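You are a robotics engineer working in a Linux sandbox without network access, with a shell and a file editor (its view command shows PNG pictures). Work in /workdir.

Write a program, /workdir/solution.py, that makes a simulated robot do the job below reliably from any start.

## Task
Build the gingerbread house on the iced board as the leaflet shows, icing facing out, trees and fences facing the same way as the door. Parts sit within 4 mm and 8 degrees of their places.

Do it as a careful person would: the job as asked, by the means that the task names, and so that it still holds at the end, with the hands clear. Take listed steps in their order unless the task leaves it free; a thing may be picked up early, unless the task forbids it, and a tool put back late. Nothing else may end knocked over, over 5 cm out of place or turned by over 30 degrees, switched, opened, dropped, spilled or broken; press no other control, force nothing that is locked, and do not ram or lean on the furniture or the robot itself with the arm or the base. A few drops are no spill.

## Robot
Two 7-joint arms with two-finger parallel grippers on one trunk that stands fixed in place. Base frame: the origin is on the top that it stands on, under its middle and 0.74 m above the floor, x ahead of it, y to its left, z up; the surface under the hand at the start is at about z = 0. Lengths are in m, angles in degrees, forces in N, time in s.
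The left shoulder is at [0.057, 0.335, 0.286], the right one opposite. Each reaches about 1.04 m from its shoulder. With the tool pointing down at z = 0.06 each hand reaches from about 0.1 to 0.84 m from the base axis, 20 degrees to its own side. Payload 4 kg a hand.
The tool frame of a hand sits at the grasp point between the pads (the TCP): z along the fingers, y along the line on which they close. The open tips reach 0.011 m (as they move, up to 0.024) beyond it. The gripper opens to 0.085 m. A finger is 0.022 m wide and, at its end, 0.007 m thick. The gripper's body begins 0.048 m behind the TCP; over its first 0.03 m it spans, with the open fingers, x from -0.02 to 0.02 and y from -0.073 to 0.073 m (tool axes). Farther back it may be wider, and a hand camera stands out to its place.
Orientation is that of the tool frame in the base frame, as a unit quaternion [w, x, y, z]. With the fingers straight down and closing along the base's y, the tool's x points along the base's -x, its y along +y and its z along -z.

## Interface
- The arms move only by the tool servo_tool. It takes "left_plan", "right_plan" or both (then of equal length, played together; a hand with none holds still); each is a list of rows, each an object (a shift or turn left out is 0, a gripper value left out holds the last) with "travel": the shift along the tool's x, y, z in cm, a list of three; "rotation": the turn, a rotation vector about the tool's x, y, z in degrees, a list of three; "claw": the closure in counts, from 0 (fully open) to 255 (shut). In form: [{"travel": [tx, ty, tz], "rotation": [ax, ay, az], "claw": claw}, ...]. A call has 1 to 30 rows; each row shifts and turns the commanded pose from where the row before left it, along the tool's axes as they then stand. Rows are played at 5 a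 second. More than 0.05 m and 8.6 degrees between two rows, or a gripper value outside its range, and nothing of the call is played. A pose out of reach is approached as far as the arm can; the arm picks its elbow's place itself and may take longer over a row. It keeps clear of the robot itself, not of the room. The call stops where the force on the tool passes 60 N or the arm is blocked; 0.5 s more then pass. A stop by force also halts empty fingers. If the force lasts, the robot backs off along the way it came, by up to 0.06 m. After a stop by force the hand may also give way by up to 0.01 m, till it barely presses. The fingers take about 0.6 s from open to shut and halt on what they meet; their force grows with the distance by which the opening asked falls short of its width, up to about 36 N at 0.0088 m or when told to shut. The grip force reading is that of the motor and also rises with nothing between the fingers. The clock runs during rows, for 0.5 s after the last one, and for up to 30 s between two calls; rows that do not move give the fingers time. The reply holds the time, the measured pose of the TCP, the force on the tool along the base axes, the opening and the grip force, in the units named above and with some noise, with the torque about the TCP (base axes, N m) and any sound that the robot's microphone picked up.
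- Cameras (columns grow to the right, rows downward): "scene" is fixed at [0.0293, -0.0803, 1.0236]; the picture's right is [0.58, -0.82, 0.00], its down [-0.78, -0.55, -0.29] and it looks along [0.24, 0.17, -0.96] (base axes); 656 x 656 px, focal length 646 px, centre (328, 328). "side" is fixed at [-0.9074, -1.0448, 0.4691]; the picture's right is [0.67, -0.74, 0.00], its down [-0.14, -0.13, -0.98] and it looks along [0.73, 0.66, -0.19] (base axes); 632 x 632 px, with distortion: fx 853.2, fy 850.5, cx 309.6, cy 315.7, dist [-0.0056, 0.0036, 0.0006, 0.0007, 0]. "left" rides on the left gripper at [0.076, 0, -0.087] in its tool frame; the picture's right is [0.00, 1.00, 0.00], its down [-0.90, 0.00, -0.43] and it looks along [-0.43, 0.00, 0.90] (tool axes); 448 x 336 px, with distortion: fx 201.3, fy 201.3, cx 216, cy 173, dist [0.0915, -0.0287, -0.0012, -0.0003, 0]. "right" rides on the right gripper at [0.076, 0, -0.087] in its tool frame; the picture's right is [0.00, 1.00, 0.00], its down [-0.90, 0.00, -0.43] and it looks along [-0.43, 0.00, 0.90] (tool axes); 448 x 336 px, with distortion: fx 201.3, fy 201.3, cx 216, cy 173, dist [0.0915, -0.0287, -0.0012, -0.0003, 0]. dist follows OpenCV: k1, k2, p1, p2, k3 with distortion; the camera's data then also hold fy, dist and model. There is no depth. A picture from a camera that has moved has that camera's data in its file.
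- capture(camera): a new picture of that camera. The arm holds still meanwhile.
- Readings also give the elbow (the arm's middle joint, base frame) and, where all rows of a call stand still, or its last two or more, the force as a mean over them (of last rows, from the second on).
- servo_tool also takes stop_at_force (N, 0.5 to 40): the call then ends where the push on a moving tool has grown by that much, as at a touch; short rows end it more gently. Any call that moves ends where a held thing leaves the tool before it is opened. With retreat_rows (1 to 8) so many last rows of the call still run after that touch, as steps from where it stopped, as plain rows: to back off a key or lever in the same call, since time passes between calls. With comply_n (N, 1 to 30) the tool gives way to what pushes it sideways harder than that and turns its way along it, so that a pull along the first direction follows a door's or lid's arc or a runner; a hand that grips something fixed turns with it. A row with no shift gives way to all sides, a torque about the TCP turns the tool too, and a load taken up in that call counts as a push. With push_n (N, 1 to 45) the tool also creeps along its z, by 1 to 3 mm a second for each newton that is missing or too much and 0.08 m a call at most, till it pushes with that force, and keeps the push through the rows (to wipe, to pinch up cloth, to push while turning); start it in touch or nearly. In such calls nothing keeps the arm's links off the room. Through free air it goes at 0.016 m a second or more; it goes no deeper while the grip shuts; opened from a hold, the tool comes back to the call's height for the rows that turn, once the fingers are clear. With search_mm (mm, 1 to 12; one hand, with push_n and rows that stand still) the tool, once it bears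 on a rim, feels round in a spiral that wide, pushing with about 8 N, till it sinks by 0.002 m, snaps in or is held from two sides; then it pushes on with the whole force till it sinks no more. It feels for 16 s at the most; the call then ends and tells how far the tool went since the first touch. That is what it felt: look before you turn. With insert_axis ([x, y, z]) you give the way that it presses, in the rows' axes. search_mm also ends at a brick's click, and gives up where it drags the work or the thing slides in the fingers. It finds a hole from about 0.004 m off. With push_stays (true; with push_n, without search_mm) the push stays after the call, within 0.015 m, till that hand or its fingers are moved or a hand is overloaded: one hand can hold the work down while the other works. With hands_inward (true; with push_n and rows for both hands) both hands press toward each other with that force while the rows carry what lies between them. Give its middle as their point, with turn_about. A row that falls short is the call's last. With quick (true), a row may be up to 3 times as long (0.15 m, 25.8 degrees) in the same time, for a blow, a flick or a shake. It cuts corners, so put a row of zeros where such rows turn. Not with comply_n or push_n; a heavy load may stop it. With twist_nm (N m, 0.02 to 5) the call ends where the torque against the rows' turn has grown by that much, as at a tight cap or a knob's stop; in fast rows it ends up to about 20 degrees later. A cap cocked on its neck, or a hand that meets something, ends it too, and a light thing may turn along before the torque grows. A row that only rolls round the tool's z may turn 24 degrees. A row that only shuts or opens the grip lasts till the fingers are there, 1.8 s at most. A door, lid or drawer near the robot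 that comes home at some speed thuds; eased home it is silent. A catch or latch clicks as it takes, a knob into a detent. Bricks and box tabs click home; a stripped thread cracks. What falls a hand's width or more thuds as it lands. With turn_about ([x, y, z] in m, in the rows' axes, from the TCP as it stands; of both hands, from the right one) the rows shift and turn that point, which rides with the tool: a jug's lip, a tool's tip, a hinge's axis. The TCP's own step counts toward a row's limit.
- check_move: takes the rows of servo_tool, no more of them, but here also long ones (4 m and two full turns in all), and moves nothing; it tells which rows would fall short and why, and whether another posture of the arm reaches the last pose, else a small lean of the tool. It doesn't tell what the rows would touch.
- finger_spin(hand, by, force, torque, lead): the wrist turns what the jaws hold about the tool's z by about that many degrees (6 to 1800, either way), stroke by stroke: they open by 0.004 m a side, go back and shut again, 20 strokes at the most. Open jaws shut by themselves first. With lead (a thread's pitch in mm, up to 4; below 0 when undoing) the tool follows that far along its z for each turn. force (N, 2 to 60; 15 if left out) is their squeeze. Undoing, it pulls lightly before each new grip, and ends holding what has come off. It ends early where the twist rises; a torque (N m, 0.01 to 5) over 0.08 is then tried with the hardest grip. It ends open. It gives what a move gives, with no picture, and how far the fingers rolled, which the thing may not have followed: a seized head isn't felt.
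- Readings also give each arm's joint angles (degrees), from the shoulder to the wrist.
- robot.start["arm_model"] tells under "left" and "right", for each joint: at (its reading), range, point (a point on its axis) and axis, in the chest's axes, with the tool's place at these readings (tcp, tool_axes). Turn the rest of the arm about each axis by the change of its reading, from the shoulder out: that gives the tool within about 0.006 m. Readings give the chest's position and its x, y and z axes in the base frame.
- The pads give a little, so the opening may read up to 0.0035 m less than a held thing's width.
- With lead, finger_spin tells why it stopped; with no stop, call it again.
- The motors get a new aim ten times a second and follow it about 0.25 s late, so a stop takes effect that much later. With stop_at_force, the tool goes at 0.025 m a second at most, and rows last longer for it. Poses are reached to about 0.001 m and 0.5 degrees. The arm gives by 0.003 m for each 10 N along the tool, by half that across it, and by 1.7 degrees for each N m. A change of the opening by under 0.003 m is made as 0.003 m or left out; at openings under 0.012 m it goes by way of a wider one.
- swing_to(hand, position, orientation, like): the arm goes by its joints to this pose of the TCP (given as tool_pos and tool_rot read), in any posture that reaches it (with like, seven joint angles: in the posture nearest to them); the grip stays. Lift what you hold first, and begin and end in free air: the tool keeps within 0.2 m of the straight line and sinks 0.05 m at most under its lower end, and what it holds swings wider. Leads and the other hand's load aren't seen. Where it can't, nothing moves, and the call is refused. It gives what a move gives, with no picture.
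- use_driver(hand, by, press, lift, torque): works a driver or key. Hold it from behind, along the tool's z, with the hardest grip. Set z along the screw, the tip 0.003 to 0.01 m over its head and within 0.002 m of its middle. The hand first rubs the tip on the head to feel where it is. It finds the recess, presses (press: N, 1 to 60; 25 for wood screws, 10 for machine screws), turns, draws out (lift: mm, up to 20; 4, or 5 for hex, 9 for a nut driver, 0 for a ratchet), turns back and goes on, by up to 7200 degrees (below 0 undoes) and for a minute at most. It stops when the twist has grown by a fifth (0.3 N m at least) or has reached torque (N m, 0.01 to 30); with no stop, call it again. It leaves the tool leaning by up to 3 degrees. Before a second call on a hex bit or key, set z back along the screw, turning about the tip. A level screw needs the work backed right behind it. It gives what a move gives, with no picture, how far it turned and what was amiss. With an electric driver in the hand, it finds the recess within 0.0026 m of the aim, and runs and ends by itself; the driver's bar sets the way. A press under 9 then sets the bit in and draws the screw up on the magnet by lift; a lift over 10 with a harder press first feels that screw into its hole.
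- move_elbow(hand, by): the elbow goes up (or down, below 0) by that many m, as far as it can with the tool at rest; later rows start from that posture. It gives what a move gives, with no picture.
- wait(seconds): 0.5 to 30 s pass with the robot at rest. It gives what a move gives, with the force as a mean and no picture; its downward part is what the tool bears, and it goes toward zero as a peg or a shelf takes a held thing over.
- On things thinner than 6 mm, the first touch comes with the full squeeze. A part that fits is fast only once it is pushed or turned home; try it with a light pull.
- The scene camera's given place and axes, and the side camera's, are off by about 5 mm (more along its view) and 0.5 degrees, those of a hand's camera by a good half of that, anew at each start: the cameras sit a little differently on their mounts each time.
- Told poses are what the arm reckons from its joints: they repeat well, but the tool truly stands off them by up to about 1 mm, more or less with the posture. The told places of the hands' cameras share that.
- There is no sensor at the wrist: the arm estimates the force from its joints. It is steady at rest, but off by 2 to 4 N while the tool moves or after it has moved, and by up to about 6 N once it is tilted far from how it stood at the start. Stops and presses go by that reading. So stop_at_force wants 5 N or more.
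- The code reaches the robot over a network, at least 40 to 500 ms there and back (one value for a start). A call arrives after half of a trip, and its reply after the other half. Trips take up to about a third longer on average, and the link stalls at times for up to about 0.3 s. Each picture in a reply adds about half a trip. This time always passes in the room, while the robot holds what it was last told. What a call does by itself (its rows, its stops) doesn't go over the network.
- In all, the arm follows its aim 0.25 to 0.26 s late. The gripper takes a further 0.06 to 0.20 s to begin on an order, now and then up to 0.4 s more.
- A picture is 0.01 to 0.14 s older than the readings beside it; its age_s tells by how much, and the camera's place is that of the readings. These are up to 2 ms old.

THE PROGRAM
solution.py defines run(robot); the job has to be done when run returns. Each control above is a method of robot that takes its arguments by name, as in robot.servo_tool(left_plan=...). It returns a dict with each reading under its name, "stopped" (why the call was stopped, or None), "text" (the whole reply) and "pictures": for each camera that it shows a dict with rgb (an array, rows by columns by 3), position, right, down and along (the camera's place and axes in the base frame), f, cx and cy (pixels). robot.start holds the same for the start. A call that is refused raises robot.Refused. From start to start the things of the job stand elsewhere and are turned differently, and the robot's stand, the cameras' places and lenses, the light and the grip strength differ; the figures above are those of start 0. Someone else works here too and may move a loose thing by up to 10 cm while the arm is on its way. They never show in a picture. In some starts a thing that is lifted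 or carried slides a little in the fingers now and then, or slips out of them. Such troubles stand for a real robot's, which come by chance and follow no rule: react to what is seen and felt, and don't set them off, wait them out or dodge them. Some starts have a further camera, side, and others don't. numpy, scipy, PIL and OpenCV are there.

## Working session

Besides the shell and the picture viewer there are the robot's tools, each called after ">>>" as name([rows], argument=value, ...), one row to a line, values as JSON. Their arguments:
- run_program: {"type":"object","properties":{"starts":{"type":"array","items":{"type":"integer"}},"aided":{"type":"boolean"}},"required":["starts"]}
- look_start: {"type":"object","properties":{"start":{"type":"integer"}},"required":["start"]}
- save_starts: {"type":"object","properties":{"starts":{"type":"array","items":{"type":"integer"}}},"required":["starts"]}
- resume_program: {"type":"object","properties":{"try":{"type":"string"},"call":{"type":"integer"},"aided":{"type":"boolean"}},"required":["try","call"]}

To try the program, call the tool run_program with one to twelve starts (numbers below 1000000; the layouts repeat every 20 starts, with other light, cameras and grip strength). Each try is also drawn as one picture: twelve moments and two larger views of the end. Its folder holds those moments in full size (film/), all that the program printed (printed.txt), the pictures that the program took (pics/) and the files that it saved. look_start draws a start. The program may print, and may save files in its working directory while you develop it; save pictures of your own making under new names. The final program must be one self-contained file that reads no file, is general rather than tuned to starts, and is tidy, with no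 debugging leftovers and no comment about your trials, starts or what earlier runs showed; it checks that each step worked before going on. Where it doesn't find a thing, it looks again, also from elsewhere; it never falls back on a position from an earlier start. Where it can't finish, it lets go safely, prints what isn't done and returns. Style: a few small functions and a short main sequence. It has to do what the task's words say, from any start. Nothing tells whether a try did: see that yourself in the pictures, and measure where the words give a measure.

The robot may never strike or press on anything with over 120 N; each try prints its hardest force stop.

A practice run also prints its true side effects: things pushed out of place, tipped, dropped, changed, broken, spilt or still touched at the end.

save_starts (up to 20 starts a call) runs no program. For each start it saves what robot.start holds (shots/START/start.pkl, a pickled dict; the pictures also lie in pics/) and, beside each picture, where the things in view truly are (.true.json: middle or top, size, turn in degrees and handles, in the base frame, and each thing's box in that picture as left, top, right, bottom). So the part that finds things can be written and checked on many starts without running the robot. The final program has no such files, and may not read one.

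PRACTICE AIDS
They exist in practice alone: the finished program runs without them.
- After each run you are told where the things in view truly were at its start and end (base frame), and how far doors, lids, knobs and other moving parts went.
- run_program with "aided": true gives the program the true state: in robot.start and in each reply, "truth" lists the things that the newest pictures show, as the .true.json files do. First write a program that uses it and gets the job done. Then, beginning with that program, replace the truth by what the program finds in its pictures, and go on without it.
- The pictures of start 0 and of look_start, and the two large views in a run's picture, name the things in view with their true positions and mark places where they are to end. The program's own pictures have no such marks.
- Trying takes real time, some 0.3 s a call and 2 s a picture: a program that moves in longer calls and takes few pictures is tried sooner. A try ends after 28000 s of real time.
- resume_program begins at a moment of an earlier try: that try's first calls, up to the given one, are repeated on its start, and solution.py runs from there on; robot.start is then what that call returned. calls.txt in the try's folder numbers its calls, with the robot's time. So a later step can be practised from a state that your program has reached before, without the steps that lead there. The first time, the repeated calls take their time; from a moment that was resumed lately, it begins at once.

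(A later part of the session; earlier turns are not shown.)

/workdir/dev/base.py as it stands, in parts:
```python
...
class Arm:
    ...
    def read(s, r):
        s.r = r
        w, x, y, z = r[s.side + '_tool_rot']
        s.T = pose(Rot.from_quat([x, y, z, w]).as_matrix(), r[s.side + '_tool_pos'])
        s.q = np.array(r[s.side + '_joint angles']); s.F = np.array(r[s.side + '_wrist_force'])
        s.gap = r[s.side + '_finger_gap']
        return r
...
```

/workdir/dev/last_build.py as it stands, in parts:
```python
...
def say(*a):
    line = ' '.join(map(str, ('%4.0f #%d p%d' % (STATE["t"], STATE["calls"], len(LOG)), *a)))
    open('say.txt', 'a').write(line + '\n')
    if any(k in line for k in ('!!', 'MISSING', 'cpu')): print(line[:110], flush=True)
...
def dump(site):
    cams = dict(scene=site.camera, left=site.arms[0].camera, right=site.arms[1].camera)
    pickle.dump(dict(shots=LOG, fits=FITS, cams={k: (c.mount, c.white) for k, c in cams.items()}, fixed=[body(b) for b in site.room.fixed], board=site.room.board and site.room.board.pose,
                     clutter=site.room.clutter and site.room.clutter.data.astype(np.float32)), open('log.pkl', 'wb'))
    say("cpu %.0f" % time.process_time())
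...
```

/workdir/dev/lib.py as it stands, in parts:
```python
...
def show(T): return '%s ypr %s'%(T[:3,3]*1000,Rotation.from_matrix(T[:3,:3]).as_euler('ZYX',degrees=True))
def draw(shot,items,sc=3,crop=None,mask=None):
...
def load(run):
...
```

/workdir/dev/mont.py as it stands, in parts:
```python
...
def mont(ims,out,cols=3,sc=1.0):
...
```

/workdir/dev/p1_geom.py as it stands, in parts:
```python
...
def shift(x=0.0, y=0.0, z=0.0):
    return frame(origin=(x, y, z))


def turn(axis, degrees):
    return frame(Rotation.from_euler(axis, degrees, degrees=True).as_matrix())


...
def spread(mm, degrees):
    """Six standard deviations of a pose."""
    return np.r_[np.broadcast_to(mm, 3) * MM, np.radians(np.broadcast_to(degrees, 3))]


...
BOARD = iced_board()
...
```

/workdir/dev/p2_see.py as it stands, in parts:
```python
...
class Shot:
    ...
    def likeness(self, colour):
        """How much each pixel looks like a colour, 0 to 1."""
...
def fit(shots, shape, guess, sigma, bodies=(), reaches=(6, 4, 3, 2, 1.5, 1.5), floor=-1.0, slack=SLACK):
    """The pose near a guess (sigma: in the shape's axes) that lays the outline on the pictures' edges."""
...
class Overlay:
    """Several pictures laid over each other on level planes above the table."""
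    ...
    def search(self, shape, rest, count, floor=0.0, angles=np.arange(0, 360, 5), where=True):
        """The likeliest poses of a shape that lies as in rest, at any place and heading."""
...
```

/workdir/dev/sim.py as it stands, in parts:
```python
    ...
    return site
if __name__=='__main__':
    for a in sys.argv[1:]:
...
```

```bash
cd /workdir/runs/029_start36; ls; sed -n 1,60p say.txt | cut -c1-260
```

```text
calls.txt
film
film.png
log.pkl
pics
printed.txt
say.txt
solution.py
   0 #0 p0 STEP door gable
  15 #10 p4 board [393.9 -44.2  15.6] ypr [-91.5  -0.1   0.1] 996/996
  15 #10 p4 leaflet [535.7 -53.9   1.1] ypr [ 1.   0.1 -0.1] 172/172
 106 #46 p18 board [458.4 -48.2  14.8] ypr [88.7 -0.  -0. ] 679/2751 6 8
 106 #46 p18 board [463.8 -37.6  14.9] ypr [101.  -0.  -0.] ['[3.9 3.6 1. ] ypr [-0.1 -0.2  0.2]', '[ 3.4 -1.5 -1.8] ypr [-1.1  0.2  0.2]', '[2.2 2.9 0.5] ypr [-1.2  0.1 -0.3]']
 106 #46 p18   MISSING gable [np.float64(0.41), np.float64(0.39), np.float64(0.23), np.float64(0.18), np.float64(0.16), np.float64(0.18), np.float64(0.2)]
 106 #46 p18   MISSING roof slab [np.float64(0.24), np.float64(0.1), np.float64(0.08), np.float64(0.12), np.float64(0.19), np.float64(0.14), np.float64(0.09)]
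 106 #46 p18   found wall [396.7 304.9   6. ] ypr [-91.8  -0.   -0. ] 125/235 err [-3.3 -3.1  0. ] tilt 0
 106 #46 p18   MISSING wall [np.float64(0.53), np.float64(0.37), np.float64(0.35), np.float64(0.23), np.float64(0.31), np.float64(0.36), np.float64(0.25)]
 106 #46 p18   found fence [ 410.1 -222.1    6.1] ypr [90.4  0.  -0. ] 180/377 err [ 3.1 -0.1  0.1] tilt 0
 106 #46 p18   MISSING fence [np.float64(0.3), np.float64(0.39), np.float64(0.0), np.float64(0.48), np.float64(0.18), np.float64(0.17), np.float64(0.2)]
 106 #46 p18   found tree [ 469.  -192.1    5.7] ypr [-85.8  -0.1  -0. ] 230/466 err [ 2.   1.9 -0.6] tilt 0
 106 #46 p18   found tree [ 470.8 -268.2    5.9] ypr [102.6  -0.   -0.1] 220/459 err [ 3.8  1.7 -0.4] tilt 0
 106 #46 p18   MISSING chimney [np.float64(0.11), np.float64(0.19), np.float64(0.11), np.float64(0.15), np.float64(0.19), np.float64(0.14)]
 106 #46 p18   MISSING lollipop [np.float64(0.14), np.float64(0.17), np.float64(0.02), np.float64(0.09), np.float64(0.11), np.float64(0.06)]
 106 #46 p18 TROUBLE no door gable is to be found
 106 #47 p19 board [393.8 -45.4  17.9] ypr [-91.4   0.   -0. ] 498/498
 106 #47 p19   found gable [455.6 163.7   6. ] ypr [87.5  0.  -0. ] 105/108 err [ 1.6 -2.3 -0.7] tilt 0
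 106 #47 p19   found gable [461.7 303.    6. ] ypr [-92.5  -0.    0. ] 106/110 err [ 2.7 -2.  -0.7] tilt 0
 106 #47 p19   found roof slab [258.3 313.   -0. ] ypr [120.8  -0.    0. ] 163/191 err [ 4.4 -2.  -0.1] tilt 0
 106 #47 p19   MISSING roof slab [np.float64(0.86), np.float64(0.35), np.float64(0.32), np.float64(0.19), np.float64(0.05), np.float64(0.16), np.float64(0.2)]
 106 #47 p19   found wall [396.  166.2   6. ] ypr [-92.6  -0.   -0. ] 58/58 err [ 2.  -1.8  0. ] tilt 0
 106 #47 p19   found wall [402.1 305.4   6. ] ypr [-92.   0.  -0.] 62/62 err [ 2.1 -2.6  0. ] tilt 0
 106 #47 p19   found fence [ 407.6 -319.1    6. ] ypr [-90.1   0.    0. ] 33/50 err [1.6 2.9 0. ] tilt 0
 106 #47 p19   MISSING fence [np.float64(0.0), np.float64(0.0), np.float64(0.66), np.float64(0.0), np.float64(0.0), np.float64(0.0), np.float64(0.0)]
 106 #47 p19   found tree [ 468.7 -194.1    6. ] ypr [90.  0. -0.] 62/73 err [ 1.7 -0.1 -0.2] tilt 0
 106 #47 p19   found tree [ 468.4 -269.9    6. ] ypr [90.7  0.  -0. ] 58/72 err [ 1.4  0.2 -0.2] tilt 0
 106 #47 p19   MISSING chimney [np.float64(0.0), np.float64(0.0), np.float64(0.0), np.float64(0.21), np.float64(0.18), np.float64(0.0)]
 106 #47 p19   found lollipop [ 338.6 -348.9    2.8] ypr [135.   82.    3.2] 66/66 err [ 2.3  0.1 -0.5] tilt 82
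 106 #47 p19 TROUBLE no hand can get a close look
 106 #48 p20 board [393.8 -45.3  17.7] ypr [-91.4   0.   -0. ] 497/498
 106 #48 p20   found gable [455.7 163.7   6. ] ypr [87.5  0.  -0. ] 106/108 err [ 1.6 -2.3 -0.7] tilt 0
 106 #48 p20   found gable [461.6 303.    6. ] ypr [-92.5  -0.    0. ] 106/110 err [ 2.6 -2.  -0.7] tilt 0
 106 #48 p20   found roof slab [258.3 312.9   0. ] ypr [120.8  -0.    0. ] 162/191 err [ 4.3 -2.1 -0.1] tilt 0
 106 #48 p20   MISSING roof slab [np.float64(0.85), np.float64(0.33), np.float64(0.29), np.float64(0.17), np.float64(0.06), np.float64(0.2), np.float64(0.16)]
 106 #48 p20   found wall [395.9 166.1   6. ] ypr [-92.7  -0.   -0. ] 58/58 err [ 1.9 -1.9  0. ] tilt 0
 106 #48 p20   found wall [402.1 305.4   6. ] ypr [-92.  -0.  -0.] 62/62 err [ 2.1 -2.6  0. ] tilt 0
 106 #48 p20   found fence [ 407.7 -319.2    6. ] ypr [-90.   0.   0.] 39/50 err [1.7 2.8 0. ] tilt 0
 106 #48 p20   MISSING fence [np.float64(0.0), np.float64(0.78), np.float64(0.0), np.float64(0.0), np.float64(0.0), np.float64(0.0), np.float64(0.0)]
 106 #48 p20   found tree [ 468.6 -194.1    6. ] ypr [89.7  0.  -0. ] 60/73 err [ 1.6 -0.1 -0.2] tilt 0
 106 #48 p20   found tree [ 468.4 -269.8    6. ] ypr [90.6  0.  -0. ] 58/72 err [ 1.4  0.2 -0.2] tilt 0
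 106 #48 p20   MISSING chimney [np.float64(0.0), np.float64(0.0), np.float64(0.0), np.float64(0.21), np.float64(0.18), np.float64(0.18)]
 106 #48 p20   found lollipop [ 338.6 -348.9    2.8] ypr [135.   82.    3.2] 66/66 err [ 2.3  0.1 -0.5] tilt 82
 106 #48 p20 TROUBLE no hand can get a close look
 106 #49 p21 board [393.9 -45.3  17.6] ypr [-91.4   0.   -0. ] 498/498
 106 #49 p21   found gable [455.6 163.6   6. ] ypr [87.5  0.  -0. ] 105/108 err [ 1.6 -2.4 -0.7] tilt 0
 106 #49 p21   found gable [461.7 303.    6. ] ypr [-92.5  -0.    0. ] 106/110 err [ 2.6 -2.  -0.7] tilt 0
 106 #49 p21   found roof slab [258.3 313.   -0. ] ypr [120.6  -0.    0. ] 160/191 err [ 4.3 -2.  -0.1] tilt 0
 106 #49 p21   MISSING roof slab [np.float64(0.84), np.float64(0.33), np.float64(0.22), np.float64(0.33), np.float64(0.05), np.float64(0.19), np.float64(0.18)]
 106 #49 p21   found wall [395.9 166.2   6. ] ypr [-92.8  -0.   -0. ] 58/58 err [ 1.9 -1.8  0. ] tilt 0
 106 #49 p21   found wall [402.  305.4   6. ] ypr [-92.1   0.   -0. ] 62/62 err [ 2.  -2.6  0. ] tilt 0
 106 #49 p21   found fence [ 407.6 -319.2    6. ] ypr [-90.   0.   0.] 37/50 err [1.6 2.8 0. ] tilt 0
 106 #49 p21   MISSING fence [np.float64(0.0), np.float64(0.75), np.float64(0.0), np.float64(0.0), np.float64(0.0), np.float64(0.0), np.float64(0.0)]
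 106 #49 p21   found tree [ 468.8 -194.1    6. ] ypr [90.1  0.  -0. ] 63/73 err [ 1.7 -0.1 -0.2] tilt 0
 106 #49 p21   found tree [ 468.4 -269.9    6. ] ypr [90.7  0.  -0. ] 58/72 err [ 1.4  0.2 -0.2] tilt 0
 106 #49 p21   MISSING chimney [np.float64(0.0), np.float64(0.0), np.float64(0.0), np.float64(0.21), np.float64(0.0), np.float64(0.15)]
 106 #49 p21   found lollipop [ 338.7 -348.9    2.8] ypr [135.   82.    3.2] 66/66 err [ 2.3  0.1 -0.5] tilt 82
 106 #49 p21 TROUBLE no hand can get a close look
 106 #49 p21 cpu 49
```

```bash
cd /workdir/runs; cat > /workdir/dev/pin.py <<'E'
import glob,re,sys
rows=[]
for d in sorted(glob.glob('/workdir/runs/0[12]*')+glob.glob('/workdir/runs/0[3-9]*')):
    try: L=open(d+'/say.txt').read().splitlines()
    except: continue
    step=None; seq=[]; arm=None
    for l in L:
        if 'STEP' in l: step=l.split('STEP ')[1]
        m=re.search(r'plan (left|right)',l)
        if m: arm=m.group(1)
        m=re.search(r'pinch ([\d.]+) ([\d.]+) ([\d.]+)',l)
        if m: seq.append((round(float(m.group(1))*1000,2),round(float(m.group(2))*1000,1),float(m.group(3))))
        if '[lifted]' in l and seq:
            rows.append((d.split('/')[-1],step,arm,seq,l.split('grip=')[1])); seq=[]
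for r in rows:
    if len(sys.argv)<2 or any(k in r[1] for k in sys.argv[1:]): print(r[0][:3]+r[0][9:],r[1][:9],r[2][0],' '.join('%.2f:%.1f/%.1f'%s for s in r[3]),'->',r[4])
E
python /workdir/dev/pin.py gable wall tree fence | tail -130
```

```text
0170 left wall l 0.67:7.1/0.1 1.00:6.9/0.9 1.33:6.9/2.9 -> 3.0
0170 right wal l 0.67:7.1/0.0 1.00:6.9/1.3 1.33:6.9/3.3 -> 3.4
0170 left tree r 0.67:7.1/0.1 1.00:6.9/1.7 1.33:6.9/3.0 -> 3.1
0170 right tre l 0.67:6.9/2.8 1.00:6.9/4.0 -> 3.8
0170 left fenc l 0.67:6.9/3.6 -> 4.2
0170 right fen l 0.67:7.1/0.0 1.00:6.9/1.8 -> 2.2
0175 door gabl l 0.67:7.0/1.6 1.00:7.0/4.2 -> 4.3
0175 window ga l 0.67:7.0/0.2 1.00:7.0/3.4 -> 2.4
0175 left wall r 0.67:6.6/4.9 -> 5.5
0175 right wal l 0.67:6.6/3.0 1.00:6.6/4.5 -> 4.6
0175 left tree l 0.67:6.6/0.1 1.00:6.6/3.1 -> 3.0
0175 right tre r 0.67:6.6/0.8 1.00:6.6/3.1 -> 3.4
0176 door gabl l 0.67:7.3/3.7 -> 4.0
0176 window ga l 0.67:7.3/0.0 1.00:6.8/2.4 -> 2.7
0176 left wall l 0.67:6.8/4.3 -> 5.0
0176 right wal l 0.67:6.8/0.1 1.00:6.8/3.1 -> 3.1
0201 door gabl l 0.67:6.8/3.3 1.00:6.8/4.2 -> 4.5
0202 door gabl l 0.67:6.8/2.3 1.00:6.8/2.3 -> 2.2
0202 window ga l 0.67:7.2/2.8 1.00:6.8/1.9 -> 2.8
0202 left wall l 0.67:7.2/0.2 1.00:7.2/0.6 1.33:6.8/20.5 -> 19.7
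0202 right wal l 0.67:7.2/1.9 1.00:6.8/2.7 -> 2.7
0202 left tree r 0.67:6.8/2.2 1.00:6.8/2.8 -> 2.4
0203 door gabl l 0.67:6.8/2.0 1.00:6.8/2.8 -> 2.1
0203 window ga l 0.67:6.8/3.1 1.00:6.8/2.7 -> 2.8
0203 left wall l 0.67:6.8/2.9 1.00:6.8/3.2 -> 2.4
0203 right wal l 0.67:7.1/0.1 1.00:6.8/0.7 1.33:6.8/18.8 -> 19.3
0203 left tree r 0.67:6.8/1.6 1.00:6.8/2.3 -> 2.3
0203 right tre r 0.67:6.8/3.3 1.00:6.8/2.5 -> 2.6
0206 door gabl l 0.67:6.8/4.1 -> 3.4
0206 window ga l 0.67:7.3/0.1 1.00:6.8/2.4 -> 2.0
0206 left wall l 0.67:6.8/4.3 -> 4.4
0206 right wal l 0.67:6.8/0.5 1.00:6.8/2.4 -> 2.6
0206 left tree r 0.67:6.8/4.7 -> 4.0
0206 right tre r 0.67:6.8/0.1 1.00:6.8/2.5 -> 2.4
0206 left fenc l 0.67:7.3/3.9 -> 4.7
0206 right fen l 0.67:6.8/0.4 1.00:6.8/2.2 -> 2.6
0221 door gabl l 0.67:7.2/3.7 -> 3.3
0221 window ga l 0.67:7.2/0.0 1.00:7.2/1.9 -> 2.1
0221 left wall r 0.67:6.8/0.1 1.00:6.8/2.6 -> 2.8
0221 right wal l 0.67:6.8/3.8 -> 3.0
0221 left tree l 0.67:6.8/2.2 1.00:6.8/4.1 -> 4.4
0221 right tre l 0.67:6.8/0.1 1.00:6.8/2.6 -> 2.7
0221 left fenc l 0.67:6.8/0.9 1.00:6.8/3.5 -> 3.6
0221 right fen l 0.67:7.2/0.0 1.00:6.8/2.6 -> 2.2
02212 door gabl l 0.67:6.7/2.3 1.00:6.7/2.8 -> 2.8
02212 window ga l 0.67:7.3/0.0 1.00:6.7/0.9 1.33:6.7/2.7 -> 2.6
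02212 left wall r 0.67:6.7/0.4 1.00:6.7/2.3 -> 1.9
02212 right wal l 0.67:7.3/1.9 -> 1.7
02212 left tree r 0.67:6.7/2.3 1.00:6.7/3.1 -> 3.1
02212 right tre l 0.67:6.7/3.2 1.00:6.7/2.7 -> 2.9
0222 door gabl l 0.67:6.8/2.2 1.00:6.8/2.3 -> 2.2
0222 window ga l 0.67:7.2/2.9 1.00:7.2/2.5 -> 2.6
0222 left wall r 0.67:7.2/1.4 1.00:7.2/2.1 -> 2.6
0222 right wal l 0.67:7.2/1.8 1.00:6.8/2.7 -> 2.7
0222 left tree l 0.67:6.8/2.7 1.00:6.8/2.8 -> 2.6
0222 right tre l 0.67:7.2/0.1 1.00:6.8/0.6 1.33:6.8/19.8 -> 20.3
0222 right tre l 0.67:6.8/2.0 1.00:6.8/2.7 -> 2.5
0222 left fenc l 0.67:6.8/1.9 1.00:6.8/2.5 -> 2.4
0222 right fen l 0.67:6.8/3.5 1.00:7.2/3.0 -> 2.5
0223 door gabl l 0.67:7.1/2.6 1.00:6.8/2.3 -> 2.1
0223 window ga l 0.67:7.1/3.4 1.00:7.1/2.6 -> 2.4
0223 left wall r 0.67:6.8/2.5 1.00:6.8/2.5 -> 2.4
0223 right wal l 0.67:6.8/2.0 1.00:6.8/2.1 -> 1.8
0223 left tree r 0.67:6.8/1.6 1.00:6.8/1.9 -> 2.0
0223 right tre r 0.67:6.8/2.8 1.00:6.8/2.0 -> 2.8
0223 left fenc l 0.67:6.8/1.8 1.00:6.8/1.3 1.33:6.8/2.2 -> 2.5
0223 right fen l 0.67:7.1/2.5 1.00:6.8/2.9 -> 2.6
02312 left fenc r 0.67:6.7/3.3 1.00:6.7/3.1 -> 3.0
02312 right fen l 0.67:6.7/2.2 1.00:6.7/2.8 -> 3.2
02628 door gabl l 0.67:6.9/4.1 -> 3.7
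02628 window ga l 0.67:7.1/0.1 1.00:6.9/2.4 -> 2.5
02628 left wall r 0.67:6.9/4.1 -> 4.0
02628 right wal l 0.67:7.1/0.0 1.00:6.9/2.6 -> 2.7
02628 left tree r 0.67:6.9/4.9 -> 4.0
02628 right tre r 0.67:6.9/0.1 1.00:6.9/2.4 -> 2.7
02628 left fenc r 0.67:6.9/2.8 1.00:6.9/4.2 -> 4.3
02628 right fen r 0.67:7.1/0.3 1.00:7.1/2.0 -> 1.8
02629 door gabl l 0.67:6.7/2.0 1.00:6.7/1.9 -> 1.9
02629 window ga l 0.67:7.0/2.7 1.00:7.0/2.4 -> 2.2
02629 left wall r 0.67:6.7/2.6 1.00:6.7/2.3 -> 1.9
02629 right wal l 0.67:6.7/0.9 1.00:6.7/1.7 1.33:6.7/2.5 -> 1.8
02630 door gabl l 0.67:7.3/2.1 -> 2.0
02630 window ga l 0.67:6.9/2.9 1.00:6.9/2.0 -> 3.0
02630 left wall r 0.67:6.9/1.9 1.00:6.9/2.0 -> 2.3
02630 right wal l 0.67:6.9/1.0 1.00:6.9/2.5 -> 1.9
02630 left tree r 0.67:7.3/0.0 1.00:6.9/0.4 1.33:6.9/19.5 -> 20.0
02630 right tre l 0.67:6.9/1.2 1.00:6.9/2.4 -> 2.2
02630 left fenc l 0.67:7.3/2.1 -> 2.4
02630 right fen l 0.67:6.9/3.5 1.00:6.9/2.8 -> 2.9
02631 door gabl l 0.67:7.2/3.9 -> 4.1
02631 window ga l 0.67:7.2/0.0 1.00:6.8/2.7 -> 2.4
02631 left wall r 0.67:7.2/2.9 1.00:6.8/3.5 -> 3.1
02631 right wal l 0.67:6.8/1.3 1.00:6.8/3.2 -> 2.6
02631 left tree r 0.67:6.8/2.4 1.00:6.8/3.0 -> 2.9
02631 right tre l 0.67:6.8/0.1 1.00:6.8/2.1 -> 2.1
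02631 left fenc r 0.67:6.8/3.1 1.00:6.8/3.4 -> 3.3
02631 right fen l 0.67:6.8/1.9 1.00:6.8/2.8 -> 3.5
02924 door gabl l 0.67:6.7/0.2 1.00:6.7/1.9 -> 1.5
02924 window ga l 0.67:6.7/3.3 1.00:6.7/2.4 -> 3.0
02924 left wall r 0.67:6.7/2.0 1.00:6.7/3.1 -> 2.6
02924 right wal l 0.67:7.3/1.6 -> 1.7
02924 left tree r 0.67:6.7/1.8 1.00:6.7/2.6 -> 2.3
02924 right tre r 0.67:6.7/4.2 -> 3.6
02924 left fenc l 0.67:6.7/1.6 1.00:6.7/2.2 -> 2.7
02924 right fen r 0.67:6.7/0.4 1.00:6.7/1.9 -> 2.8
02927 door gabl r 0.67:7.0/0.4 1.00:6.7/1.6 1.33:7.8/29.6 -> 29.3
02933 door gabl l 0.67:7.2/4.4 -> 5.5
02933 window ga l 0.67:7.2/0.9 1.00:6.8/3.5 -> 4.2
02933 left wall r 0.67:7.2/2.9 1.00:6.8/4.3 -> 4.7
02933 right wal l 0.67:7.2/2.8 1.00:6.8/5.0 -> 4.5
02933 left tree r 0.67:6.8/0.6 1.00:6.8/3.6 -> 3.9
02933 right tre r 0.67:7.2/0.1 1.00:6.8/2.8 -> 2.2
02933 left fenc r 0.67:6.8/0.6 1.00:6.8/3.9 -> 3.4
02933 right fen r 0.67:7.2/0.0 1.00:6.8/2.0 -> 1.8
02934 door gabl l 0.67:7.2/2.9 1.00:6.7/3.4 -> 3.3
02934 window ga l 0.67:7.2/0.2 1.00:7.2/1.1 -> 1.0
02934 left wall r 0.67:7.2/0.1 1.00:6.7/2.4 -> 2.6
02934 right wal l 0.67:7.2/3.4 1.00:7.2/3.1 -> 2.8
02934 left tree r 0.67:7.2/0.2 1.00:6.7/1.1 1.33:6.7/24.4 -> 24.3
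02934 right tre l 0.67:6.7/4.0 -> 3.4
02934 left fenc l 0.67:6.7/3.0 1.00:6.7/3.2 -> 3.6
02934 right fen l 0.67:7.2/0.1 1.00:6.7/1.8 -> 1.3
02935 door gabl l 0.67:6.9/0.1 1.00:6.9/3.6 -> 3.3
02935 window ga l 0.67:7.3/0.0 1.00:7.3/1.7 -> 2.2
02935 left wall r 0.67:6.9/4.2 -> 4.0
02935 right wal l 0.67:6.9/3.2 1.00:6.9/4.9 -> 4.4
02935 left tree l 0.67:7.3/0.0 1.00:6.9/2.6 -> 2.7
02935 right tre r 0.67:6.9/5.0 -> 5.4
02935 left fenc l 0.67:6.9/0.3 1.00:6.9/3.3 -> 3.3
02935 right fen r 0.67:6.9/3.2 1.00:6.9/5.0 -> 4.8
```

```bash
cd /workdir; cp solution.py dev/last_build.py; cat > solution.py <<'E'
import numpy as np
def run(robot):
    def go(c):
        r = robot.servo_tool(right_plan=[{"claw": c}])
        return r
    def mean():
        rs = [robot.wait(seconds=0.5) for _ in range(4)]
        return "%.1f/%.2f" % (1000*np.mean([r["right_finger_gap"] for r in rs]), np.mean([r["right_finger_force"] for r in rs]))
    for c in (234, 235, 236, 237):
        out = []
        for wide in (219, 219, 219, 222, 225, 210, 200, 186):
            go(wide); go(c); out.append("%d:%s" % (wide, mean()))
        print(c, ' '.join(out))
    for c in (236, 237, 236, 237, 235, 237):
        go(c); print("direct", c, mean())
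E
```

```text
(no output)
```

>>> resume_program(try="029_start27", call=56)

```text
start 27: the program ran to its end; ended at 406 s after 222 calls; force stops 0; side effects: gin front is still touched; picture: runs/030_start27/film.png
truly, at the start (base frame, m): iced board middle [0.35, 0.03, 0.009], turned -88.0 degrees; door gable middle [0.371, 0.221, 0.059], turned -101.0 degrees; window gable middle [0.399, 0.358, 0.059], turned -101.0 degrees; gingerbread wall middle [0.34, 0.37, 0.038], turned -101.0 degrees; biscuit tree middle [0.389, -0.113, 0.041], turned -84.0 degrees; biscuit fence middle [0.332, -0.147, 0.025], turned -84.0 degrees; gingerbread wall middle [0.313, 0.232, 0.038], turned -101.0 degrees; biscuit tree middle [0.397, -0.188, 0.041], turned -84.0 degrees; biscuit fence middle [0.343, -0.247, 0.025], turned -84.0 degrees; red lollipop middle [0.111, -0.09, 0.008], turned 142.0 degrees; roof slab middle [0.198, 0.38, 0.012], turned -83.0 degrees; roof slab middle [0.062, 0.119, 0.012], turned 96.0 degrees; biscuit chimney middle [0.143, -0.237, 0.019], turned -171.0 degrees; gingerbread leaflet middle [0.579, 0.066, 0.133], turned -91.0 degrees; biscuit rack middle [0.368, -0.194, 0.009], turned -84.0 degrees; biscuit rack middle [0.356, 0.295, 0.009], turned -101.0 degrees
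truly, at the end (base frame, m): iced board middle [0.35, 0.03, 0.009], turned -88.0 degrees; door gable middle [0.373, 0.22, 0.059], turned -101.0 degrees; window gable middle [0.399, 0.358, 0.059], turned -101.0 degrees; gingerbread wall middle [0.34, 0.37, 0.038], turned -101.0 degrees; biscuit tree middle [0.389, -0.113, 0.041], turned -84.0 degrees; biscuit fence middle [0.332, -0.147, 0.025], turned -84.0 degrees; gingerbread wall middle [0.313, 0.232, 0.038], turned -101.0 degrees; biscuit tree middle [0.397, -0.188, 0.041], turned -84.0 degrees; biscuit fence middle [0.343, -0.247, 0.025], turned -84.0 degrees; red lollipop middle [0.111, -0.09, 0.008], turned 142.0 degrees; roof slab middle [0.198, 0.38, 0.012], turned -83.0 degrees; roof slab middle [0.062, 0.119, 0.012], turned 96.0 degrees; biscuit chimney middle [0.143, -0.237, 0.019], turned -171.0 degrees; biscuit rack middle [0.356, 0.295, 0.009], turned -101.0 degrees; gingerbread leaflet middle [0.579, 0.066, 0.133], turned -91.0 degrees; biscuit rack middle [0.368, -0.194, 0.009], turned -84.0 degrees
234 219:7.0/0.10 219:6.7/0.38 219:6.7/2.78 222:6.7/2.77 225:7.8/0.05 210:7.0/0.08 200:6.7/2.10 186:7.8/0.03
235 219:6.7/3.92 219:7.8/0.08 219:7.0/0.05 222:6.7/2.08 225:6.7/3.67 210:7.8/0.05 200:7.0/0.15 186:6.7/1.35
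236 219:6.7/3.12 219:6.7/4.22 219:6.7/4.35 222:6.7/3.97 225:7.0/0.15 210:6.7/1.02 200:6.7/3.12 186:6.7/4.28
237 219:6.7/4.77 219:6.7/4.47 219:6.7/4.72 222:6.7/4.83 225:6.7/5.38 210:6.7/5.10 200:6.7/4.85 186:6.7/4.72
direct 236 6.7/4.62
direct 237 6.7/4.57
direct 236 6.7/4.83
direct 237 6.7/4.80
direct 235 6.7/4.53
direct 237 6.7/4.97
```

```bash
python /workdir/dev/pin.py slab chimney | tail -70
```

```text
0150 left roof r 0.00:65.9/2.5 -> 1.9
0150 right roo r 0.00:65.9/0.8 1000.00:65.9/2.8 -> 2.5
0150 chimney r 0.00:32.1/0.1 1000.00:32.1/3.3 -> 2.9
0155 left roof r 0.00:65.9/2.5 -> 2.3
0155 right roo r 0.00:65.9/1.2 1000.00:65.9/3.7 -> 3.7
0155 chimney l 0.00:32.0/2.3 -> 2.0
0170 left roof r 0.67:65.9/2.6 -> 1.6
0170 right roo r 0.67:65.9/0.6 1.00:65.9/3.6 -> 3.3
0170 chimney r 0.67:32.1/0.4 1.00:32.1/2.7 -> 3.1
0175 left roof r 0.67:65.9/2.2 1.00:65.9/3.6 -> 4.4
0175 right roo r 0.67:65.9/0.4 1.00:65.9/3.7 -> 3.5
0175 chimney l 0.67:32.0/2.1 1.00:32.0/3.9 -> 3.4
0176 left roof r 0.67:66.0/2.2 1.00:66.0/3.3 -> 3.5
0176 right roo r 0.67:66.0/0.1 1.00:66.0/3.3 -> 2.5
0202 left roof r 0.67:66.1/1.6 1.00:66.1/2.2 -> 2.7
0202 right roo r 0.67:66.1/0.1 1.00:66.1/1.5 -> 2.5
0202 chimney l 0.67:32.0/1.9 1.00:32.0/2.1 -> 2.1
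0203 left roof r 0.67:66.0/1.7 1.00:66.0/2.3 -> 1.9
0203 right roo r 0.67:66.0/0.0 1.00:66.0/1.9 -> 2.1
0203 chimney l 0.67:32.0/1.2 1.00:32.0/1.8 -> 2.7
0206 left roof r 0.67:66.0/2.2 1.00:66.0/3.6 -> 3.8
0206 right roo r 0.67:66.0/0.1 1.00:66.0/3.0 -> 3.2
0206 chimney l 0.67:32.0/1.4 1.00:32.0/3.1 -> 3.3
0216 left roof r 0.67:66.0/2.4 -> 2.6
0221 left roof r 0.67:66.1/2.0 1.00:66.1/3.7 -> 3.6
0221 right roo r 0.67:66.1/0.8 1.00:66.1/3.1 -> 3.4
0221 chimney r 0.67:32.0/0.0 1.00:32.0/3.2 -> 3.5
02212 left roof l 0.67:66.0/1.2 1.00:66.0/2.2 -> 2.6
02212 right roo l 0.67:66.0/0.1 1.00:66.0/1.9 -> 1.9
02212 chimney l 0.67:32.0/2.2 1.00:32.0/2.7 -> 2.2
0222 left roof r 0.67:66.1/1.3 1.00:66.1/2.3 -> 2.4
0222 right roo r 0.67:66.1/0.3 1.00:66.1/1.6 -> 1.8
0222 chimney l 0.67:32.0/1.1 1.00:32.0/1.7 -> 2.3
0223 left roof r 0.67:66.0/1.0 1.00:66.0/1.5 -> 1.3
0223 right roo r 0.67:66.0/0.0 1.00:66.0/1.6 -> 1.6
0223 chimney l 0.67:32.0/1.7 1.00:32.0/1.5 -> 2.1
02628 left roof l 0.67:65.9/1.1 1.00:65.9/2.4 -> 2.9
02628 right roo r 0.67:65.9/1.7 1.00:65.9/3.3 -> 3.7
02628 chimney r 0.67:22.0/3.2 -> 4.0
02629 left roof r 0.67:65.9/0.1 1.00:65.9/1.8 -> 1.6
02630 left roof l 0.67:66.0/1.2 1.00:66.0/1.4 -> 2.4
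02630 right roo r 0.67:66.0/1.2 1.00:66.0/1.8 -> 2.1
02630 chimney r 0.67:32.0/2.1 1.00:32.0/2.1 -> 1.7
02631 left roof l 0.67:66.0/1.6 1.00:66.0/2.5 -> 2.3
02631 right roo l 0.67:66.0/0.1 1.00:66.0/2.0 -> 2.1
02631 chimney l 0.67:22.0/2.8 -> 2.4
02829 right roo r 0.67:17.3/1.9 -> 1.3
02829 right roo r 0.67:65.9/0.6 1.00:65.9/1.9 -> 2.1
02829 chimney l 0.67:32.0/0.8 1.00:32.0/2.1 -> 1.4
02924 left roof r 0.67:66.0/1.9 1.00:66.0/2.2 -> 2.3
02924 right roo r 0.67:66.0/0.0 1.00:66.0/2.1 -> 1.5
02924 chimney l 0.67:32.0/1.3 1.00:32.0/2.2 -> 2.4
02933 left roof r 0.67:66.0/2.4 -> 1.5
02933 right roo r 0.67:66.0/0.1 1.00:66.0/2.9 -> 3.2
02933 chimney l 0.67:32.0/1.6 1.00:32.0/3.5 -> 3.7
02934 left roof r 0.67:66.0/1.6 1.00:66.0/2.7 -> 2.5
02934 right roo l 0.67:66.0/1.6 1.00:66.0/2.9 -> 2.9
02934 chimney r 0.67:31.9/1.3 1.00:31.9/2.4 -> 2.9
02935 left roof r 0.67:66.0/2.3 -> 2.4
02935 right roo r 0.67:66.0/0.4 1.00:66.0/3.6 -> 3.5
02935 chimney l 0.67:32.0/0.1 1.00:32.0/3.0 -> 3.1
```

```bash
cd /workdir/dev; cat lib.py | head -90; cat t33.py; grep -h -m2 'p1[0-9] board \[.*\] [0-9]*/[0-9]* [0-9] [0-9]' ../runs/0*/say.txt | cut -c1-120
```

```text
import pickle,json,time,sys,glob
exec(''.join(open('/workdir/dev/'+f).read() for f in ('p1_geom.py','p2_see.py','p3_arm.py','p5_plan.py')))
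from mont import mont
np.set_printoptions(precision=2,suppress=True,linewidth=200)
def heard(a): pass
def keep(s,t): return s
def show(T): return '%s ypr %s'%(T[:3,3]*1000,Rotation.from_matrix(T[:3,:3]).as_euler('ZYX',degrees=True))
def draw(shot,items,sc=3,crop=None,mask=None):
    im=cv2.resize(shot.rgb.astype(np.uint8),None,fx=sc,fy=sc,interpolation=cv2.INTER_CUBIC)
    for shape,T in items:
        p=shot.pixels(shape.rim(carry(inv(T),shot.pose[:3,3]))[0],T)
        for q in (p+.5)*sc-.5: cv2.circle(im,tuple(int(round(a*4)) for a in q),3,(0,255,255),-1,cv2.LINE_AA,2)
    if mask is not None:
        m=cv2.resize(mask,None,fx=sc,fy=sc,interpolation=cv2.INTER_NEAREST); im[cv2.Canny(m*255,50,100)>0]=(255,0,255)
    if crop:
        c=(shot.pixels(items[0][0].middle,items[0][1])*sc).astype(int); c=np.clip(c,crop,np.array(im.shape[1::-1])-crop); im=im[c[1]-crop:c[1]+crop,c[0]-crop:c[0]+crop]
    return im
def truth(i):
    seen={}
    for f in glob.glob(f'/workdir/shots/{i%20}/pics/*.true.json'):
        for t in json.load(open(f))['things']: seen[(t['name'],tuple(t['centre']))]=t
    return list(seen.values())
PARTS={'door gable':GABLE,'window gable':GABLE,'gingerbread wall':WALL,'biscuit tree':TREE,'biscuit fence':FENCE,'roof slab':SLAB,'biscuit chimney':CHIMNEY,'red lollipop':LOLLIPOP}
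def truth_pose(t):
    p=PARTS[t['name']]; yaw=t['yaw']+(90 if p is SLAB else 0)
    if p is LOLLIPOP: return shift(*t['centre'][:2])@turn('z',yaw+LOLLI_YAW)@shift(*-carry(p.rest,p.middle)*[1,1,0])@p.rest
    return shift(*t['centre'][:2])@turn('z',yaw)@p.rest
LOLLI_YAW=270
class Fake:
    def __init__(s,i): s.start=pickle.load(open(f'/workdir/shots/{i}/start.pkl','rb'))
def truth_room(i):
    room=Room(); rb=Fake(i); arms=[Arm(rb,s,room) for s in ('left','right')]; arms[0].other,arms[1].other=arms[::-1]
    pts=[np.array([[5,5,5.]])]
    for t in truth(i):
        if t['name']=='gingerbread leaflet':
            leaf=shift(*t['centre'][:2])@turn('z',t['yaw']+90)@shift(x=-.0965)
            room.fixed+=[Body(LEAFLET,leaf),Body(WINDOW_WALL,leaf)]; room.unseen=Body(UNSEEN,leaf)
        elif t['name']=='iced board': room.board=Body(BOARD,shift(*t['centre'][:2],.018)@turn('z',t['yaw']))
        elif t['name'] in PARTS:
            b=Body(PARTS[t['name']],truth_pose(t)); b.door=t['name']=='door gable'; room.loose.append(b)
        else:
            sz=np.array(t['size'])+[.012,.012,.012]; g=np.stack(np.meshgrid(*[np.arange(-a/2,a/2,d) for a,d in zip(sz,(.006,.006,.012))]),-1).reshape(-1,3)
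            pts.append(carry(shift(*t['centre'])@turn('z',t['yaw']),g))
    if not room.unseen:
        leaf=shift(room.board.pose[0,3]+.14,room.board.pose[1,3]); room.fixed+=[Body(LEAFLET,leaf),Body(WINDOW_WALL,leaf)]; room.unseen=Body(UNSEEN,leaf)
    room.clutter=cKDTree(np.concatenate(pts))
    return room,arms
exec(open('/workdir/dev/p4_site.py').read())
def say(*a): print(*a)
def unbody(b): return Body(gripper(b[0]) if isinstance(b[0],int) else globals()[b[0]],b[1])
def load(run):
    D=pickle.load(open(glob.glob(f'/workdir/runs/{run}/log.pkl')[0],'rb')); cams={}
    for k,(m,w) in D['cams'].items(): cams[k]=Camera(spread(3,.4)); cams[k].mount,cams[k].white=m,w
    S=[]
    for d in D['shots']:
        P=d['told']; s=Shot(dict(right=P[:3,0],down=P[:3,1],along=P[:3,2],position=P[:3,3],rgb=cv2.imdecode(d['png'],1),f=d['focal'][0],fy=d['focal'][1],cx=d['centre'][0],cy=d['centre'][1],dist=d['dist']),cams[d['tag']],[unbody(b) for b in d['hands']],d['balls'])
        s.room=[unbody(b) for b in d['room']]; s.tag=d['tag']; S.append(s)
    for f in D['fits']:
        for k,n in zip(f['shots'],f['nudges']): S[k].nudge=n
        f['part']=globals()[f['part']]; f['pieces']=[unbody(b) for b in f['pieces']]; f['S']=[S[k] for k in f['shots']]
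    return D,S
def fitpics(f,sc=4,crop=300,mask=True):
    return [draw(s,[(f['part'],f['pose']),(BOARD,f['board'])],sc,crop,s.hiding(f['part'],f['pose'],f['pieces']) if mask else None) for s in f['S']]
def log_room(run,p):
    D,S=load(run); i=int(run.split('start')[1]); room=Room(); rb=Fake(i%20); arms=[Arm(rb,s,room) for s in ('left','right')]; arms[0].other,arms[1].other=arms[::-1]
    room.fixed=[unbody(b) for b in D['fixed']]; room.post=room.fixed[0]; room.unseen=Body(UNSEEN,room.fixed[1].pose); room.board=Body(BOARD,D['board']); room.clutter=cKDTree(D['clutter'])
    for b in S[p-1].room: (room.built if abs(carry(inv(room.board.pose),b.middle)[:2]).max()<.1 else room.loose).append(b)
    return room,arms,D,S
exec(open('lib.py').read())
import resource
def rss(t): print(t,resource.getrusage(resource.RUSAGE_SELF).ru_maxrss//1024,'MB', '%.0fs'%time.process_time())
rss('import')
D=pickle.load(open('/workdir/runs/026_start29/log.pkl','rb')); D['shots']=D['shots'][:18]; D['fits']=[]; pickle.dump(D,open('/tmp/log.pkl','wb'))
_g=glob.glob; glob.glob=lambda p:['/tmp/log.pkl'] if 'log.pkl' in p else _g(p)
D,S=load('x'); rss('load')
site=Site(Fake(9)); rss('site'); room=site.room
room.fixed=[unbody(b) for b in D['fixed']]; room.board=Body(BOARD,D['board'])
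def error(*a): return ''
def say(*a): pass
site.find_board(S[4:10],spread([9,9,1],[.1,.1,5])); rss('board')
site.take_stock(S[1:]); rss('stock'); print(len(room.loose), len(room.clutter.data))
  85 #42 p18 board [345.5   7.1  19.7] ypr [-92.7  -0.1  -0. ] 1827/2883 6 8
 108 #43 p18 board [367.1 -26.4  15.7] ypr [-89.9  -0.1  -0.2] 1415/2845 6 8
 121 #45 p18 board [400.4 -18.9  21.3] ypr [-88.5  -0.   -0.1] 1447/2849 6 8
  84 #42 p18 board [345.4   7.1  19.9] ypr [-92.7  -0.1  -0. ] 1816/2883 6 8
 110 #44 p18 board [367.2 -26.4  15.5] ypr [-89.9  -0.1  -0.2] 1436/2849 6 8
 121 #45 p18 board [400.4 -18.9  21.4] ypr [-88.5  -0.   -0.1] 1465/2844 6 8
 112 #43 p18 board [ 238.1 -137.7   19.5] ypr [-88.5   0.   -0. ] 2229/2742 6 8
 120 #41 p18 board [ 228.8 -130.    16.3] ypr [-97.6   0.    0. ] 843/2744 6 8
  70 #44 p18 board [355.1 -26.2  19.1] ypr [-92.4   0.2  -0. ] 2221/2720 6 8
 121 #45 p18 board [400.4 -19.   21.4] ypr [-88.5  -0.   -0.1] 1453/2849 6 8
 115 #43 p18 board [ 238.1 -137.7   19.5] ypr [-88.5   0.   -0.1] 2213/2739 6 8
  99 #40 p18 board [289.5 115.8  19. ] ypr [-84.6  -0.1   0.1] 1287/2768 6 8
 121 #41 p18 board [ 228.7 -129.6   16.1] ypr [-97.6   0.    0. ] 822/2744 6 8
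  73 #44 p18 board [355.2 -26.   19. ] ypr [-92.4   0.2  -0.1] 2285/2711 6 8
  96 #43 p18 board [392.2 -35.9  17. ] ypr [-84.5  -0.1   0. ] 1858/2830 6 8
  83 #43 p18 board [350.8  29.1  22.2] ypr [-88.3   0.    0. ] 1712/2856 6 8
 124 #45 p18 board [ 362.  -118.3   18.6] ypr [-88.6  -0.   -0. ] 1638/2802 6 8
 110 #47 p18 board [ 386.3 -131.2   19.5] ypr [-90.7   0.    0. ] 1677/2808 6 8
 102 #49 p18 board [404.4  20.1  20.8] ypr [-90.2  -0.   -0.1] 2308/2757 6 8
 110 #45 p18 board [334.9  25.4  20.4] ypr [-93.8  -0.1  -0. ] 1529/2706 6 8
  96 #43 p18 board [391.9 -35.9  17.1] ypr [-84.6  -0.    0.1] 1810/2834 6 8
  83 #43 p18 board [350.7  29.1  22.3] ypr [-88.3   0.   -0. ] 1773/2850 6 8
  98 #45 p18 board [333.6 -31.3  16.3] ypr [-85.2  -0.1  -0.1] 2206/2824 6 8
 100 #45 p18 board [325.3  30.   19.4] ypr [-91.6   0.   -0. ] 1113/2829 6 8
 118 #47 p18 board [337.8 -80.5  17.6] ypr [-84.4  -0.    0.1] 1536/2741 6 8
 106 #46 p18 board [458.4 -48.2  14.8] ypr [88.7 -0.  -0. ] 679/2751 6 8
```

```bash
cd /workdir/dev; cat > t35.py <<'E'
exec(open('lib.py').read())
import sys
def load_n(run,n):
    D=pickle.load(open(f'/workdir/runs/{run}/log.pkl','rb')); D['shots']=D['shots'][:n]; D['fits']=[]; pickle.dump(D,open('/tmp/log.pkl','wb'))
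    _g=glob.glob; glob.glob=lambda p:['/tmp/log.pkl'] if 'log.pkl' in p else _g(p)
    D,S=load('x'); glob.glob=_g
    for s in S: s.camera.mount=np.eye(4); s.camera.white=np.ones(3)
    return D,S
if __name__=='__main__':
    D,S=load_n('029_start36',18)
    near=[S[i] for i in (4,5,6,11,12,13)]
    gs=Overlay(near).search(BOARD,shift(z=.018),8)
    for g in gs:
        f=fit(near,BOARD,g,spread([9,9,1],[.1,.1,5])); print(show(g),'->',show(f.pose),f.met,f.due)
    T=shift(.3939,-.0442,.018)@turn('z',-91.5)
    f=fit(near,BOARD,T,spread([9,9,1],[.1,.1,5])); print(show(f.pose),f.met,f.due)
    mont([draw(s,[(BOARD,T)],1) for s in near]+[np.repeat((s.likeness('white').clip(0,1)*255).astype(np.uint8)[...,None],3,2) for s in near],3)
E
python t35.py; cat mont.py
```

```text
[391. -47.  18.] ypr [-90.   0.   0.] -> [392.56 -46.73  15.03] ypr [-91.28   0.08   0.01] 659.0 2835.0
[421. -47.  18.] ypr [-90.   0.   0.] -> [423.43 -47.26  15.67] ypr [-91.28   0.13   0.1 ] 492.0 2908.0
[421. -47.  18.] ypr [90.  0.  0.] -> [417.68 -47.    15.82] ypr [88.73 -0.1  -0.1 ] 494.0 2871.0
[457. -47.  18.] ypr [90.  0.  0.] -> [458.36 -48.24  14.79] ypr [88.7  -0.04 -0.03] 679.0 2751.7821723924408
[367. -47.  18.] ypr [-90.   0.   0.] -> [367.82 -46.02  15.17] ypr [-91.31   0.11   0.02] 494.0 2721.0
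[397. -47.  18.] ypr [90.  0.  0.] -> [394.82 -46.82  15.12] ypr [88.62 -0.08  0.02] 542.0 2857.0
[373. -47.  18.] ypr [90.  0.  0.] -> [374.71 -46.47  14.36] ypr [88.7  -0.07 -0.04] 485.0 2817.0
[445. -47.  18.] ypr [-90.   0.   0.] -> [445.22 -47.69  15.56] ypr [-91.24   0.08   0.03] 357.0 2872.9908936778425
[394.08 -46.75  15.08] ypr [-91.36   0.04  -0.06] 994.0 2843.0
import pickle,cv2,numpy as np,sys
def mont(ims,out,cols=3,sc=1.0):
    ims=[cv2.resize(np.ascontiguousarray(i[:,:,::-1]),None,fx=sc,fy=sc,interpolation=cv2.INTER_CUBIC) for i in ims]
    h=max(i.shape[0] for i in ims); w=max(i.shape[1] for i in ims)
    rows=(len(ims)+cols-1)//cols
    M=np.zeros((rows*h,cols*w,3),np.uint8)
    for k,i in enumerate(ims):
        M[k//cols*h:k//cols*h+i.shape[0],k%cols*w:k%cols*w+i.shape[1]]=i
    cv2.imwrite(out,M)Traceback (most recent call last):
  File "/workdir/dev/t35.py", line 17, in <module>
    mont([draw(s,[(BOARD,T)],1) for s in near]+[np.repeat((s.likeness('white').clip(0,1)*255).astype(np.uint8)[...,None],3,2) for s in near],3)
    ~~~~^^^^^^^^^^^^^^^^^^^^^^^^^^^^^^^^^^^^^^^^^^^^^^^^^^^^^^^^^^^^^^^^^^^^^^^^^^^^^^^^^^^^^^^^^^^^^^^^^^^^^^^^^^^^^^^^^^^^^^^^^^^^^^^^^^^^^^^
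  File "/workdir/dev/mont.py", line 9, in mont
    cv2.imwrite(out,M)
    ~~~~~~~~~~~^^^^^^^
cv2.error: OpenCV(4.12.0) :-1: error: (-5:Bad argument) in function 'imwrite'
> Overload resolution failed:
>  - Expected 'filename' to be a str or path-like object
>  - Expected 'filename' to be a str or path-like object
```

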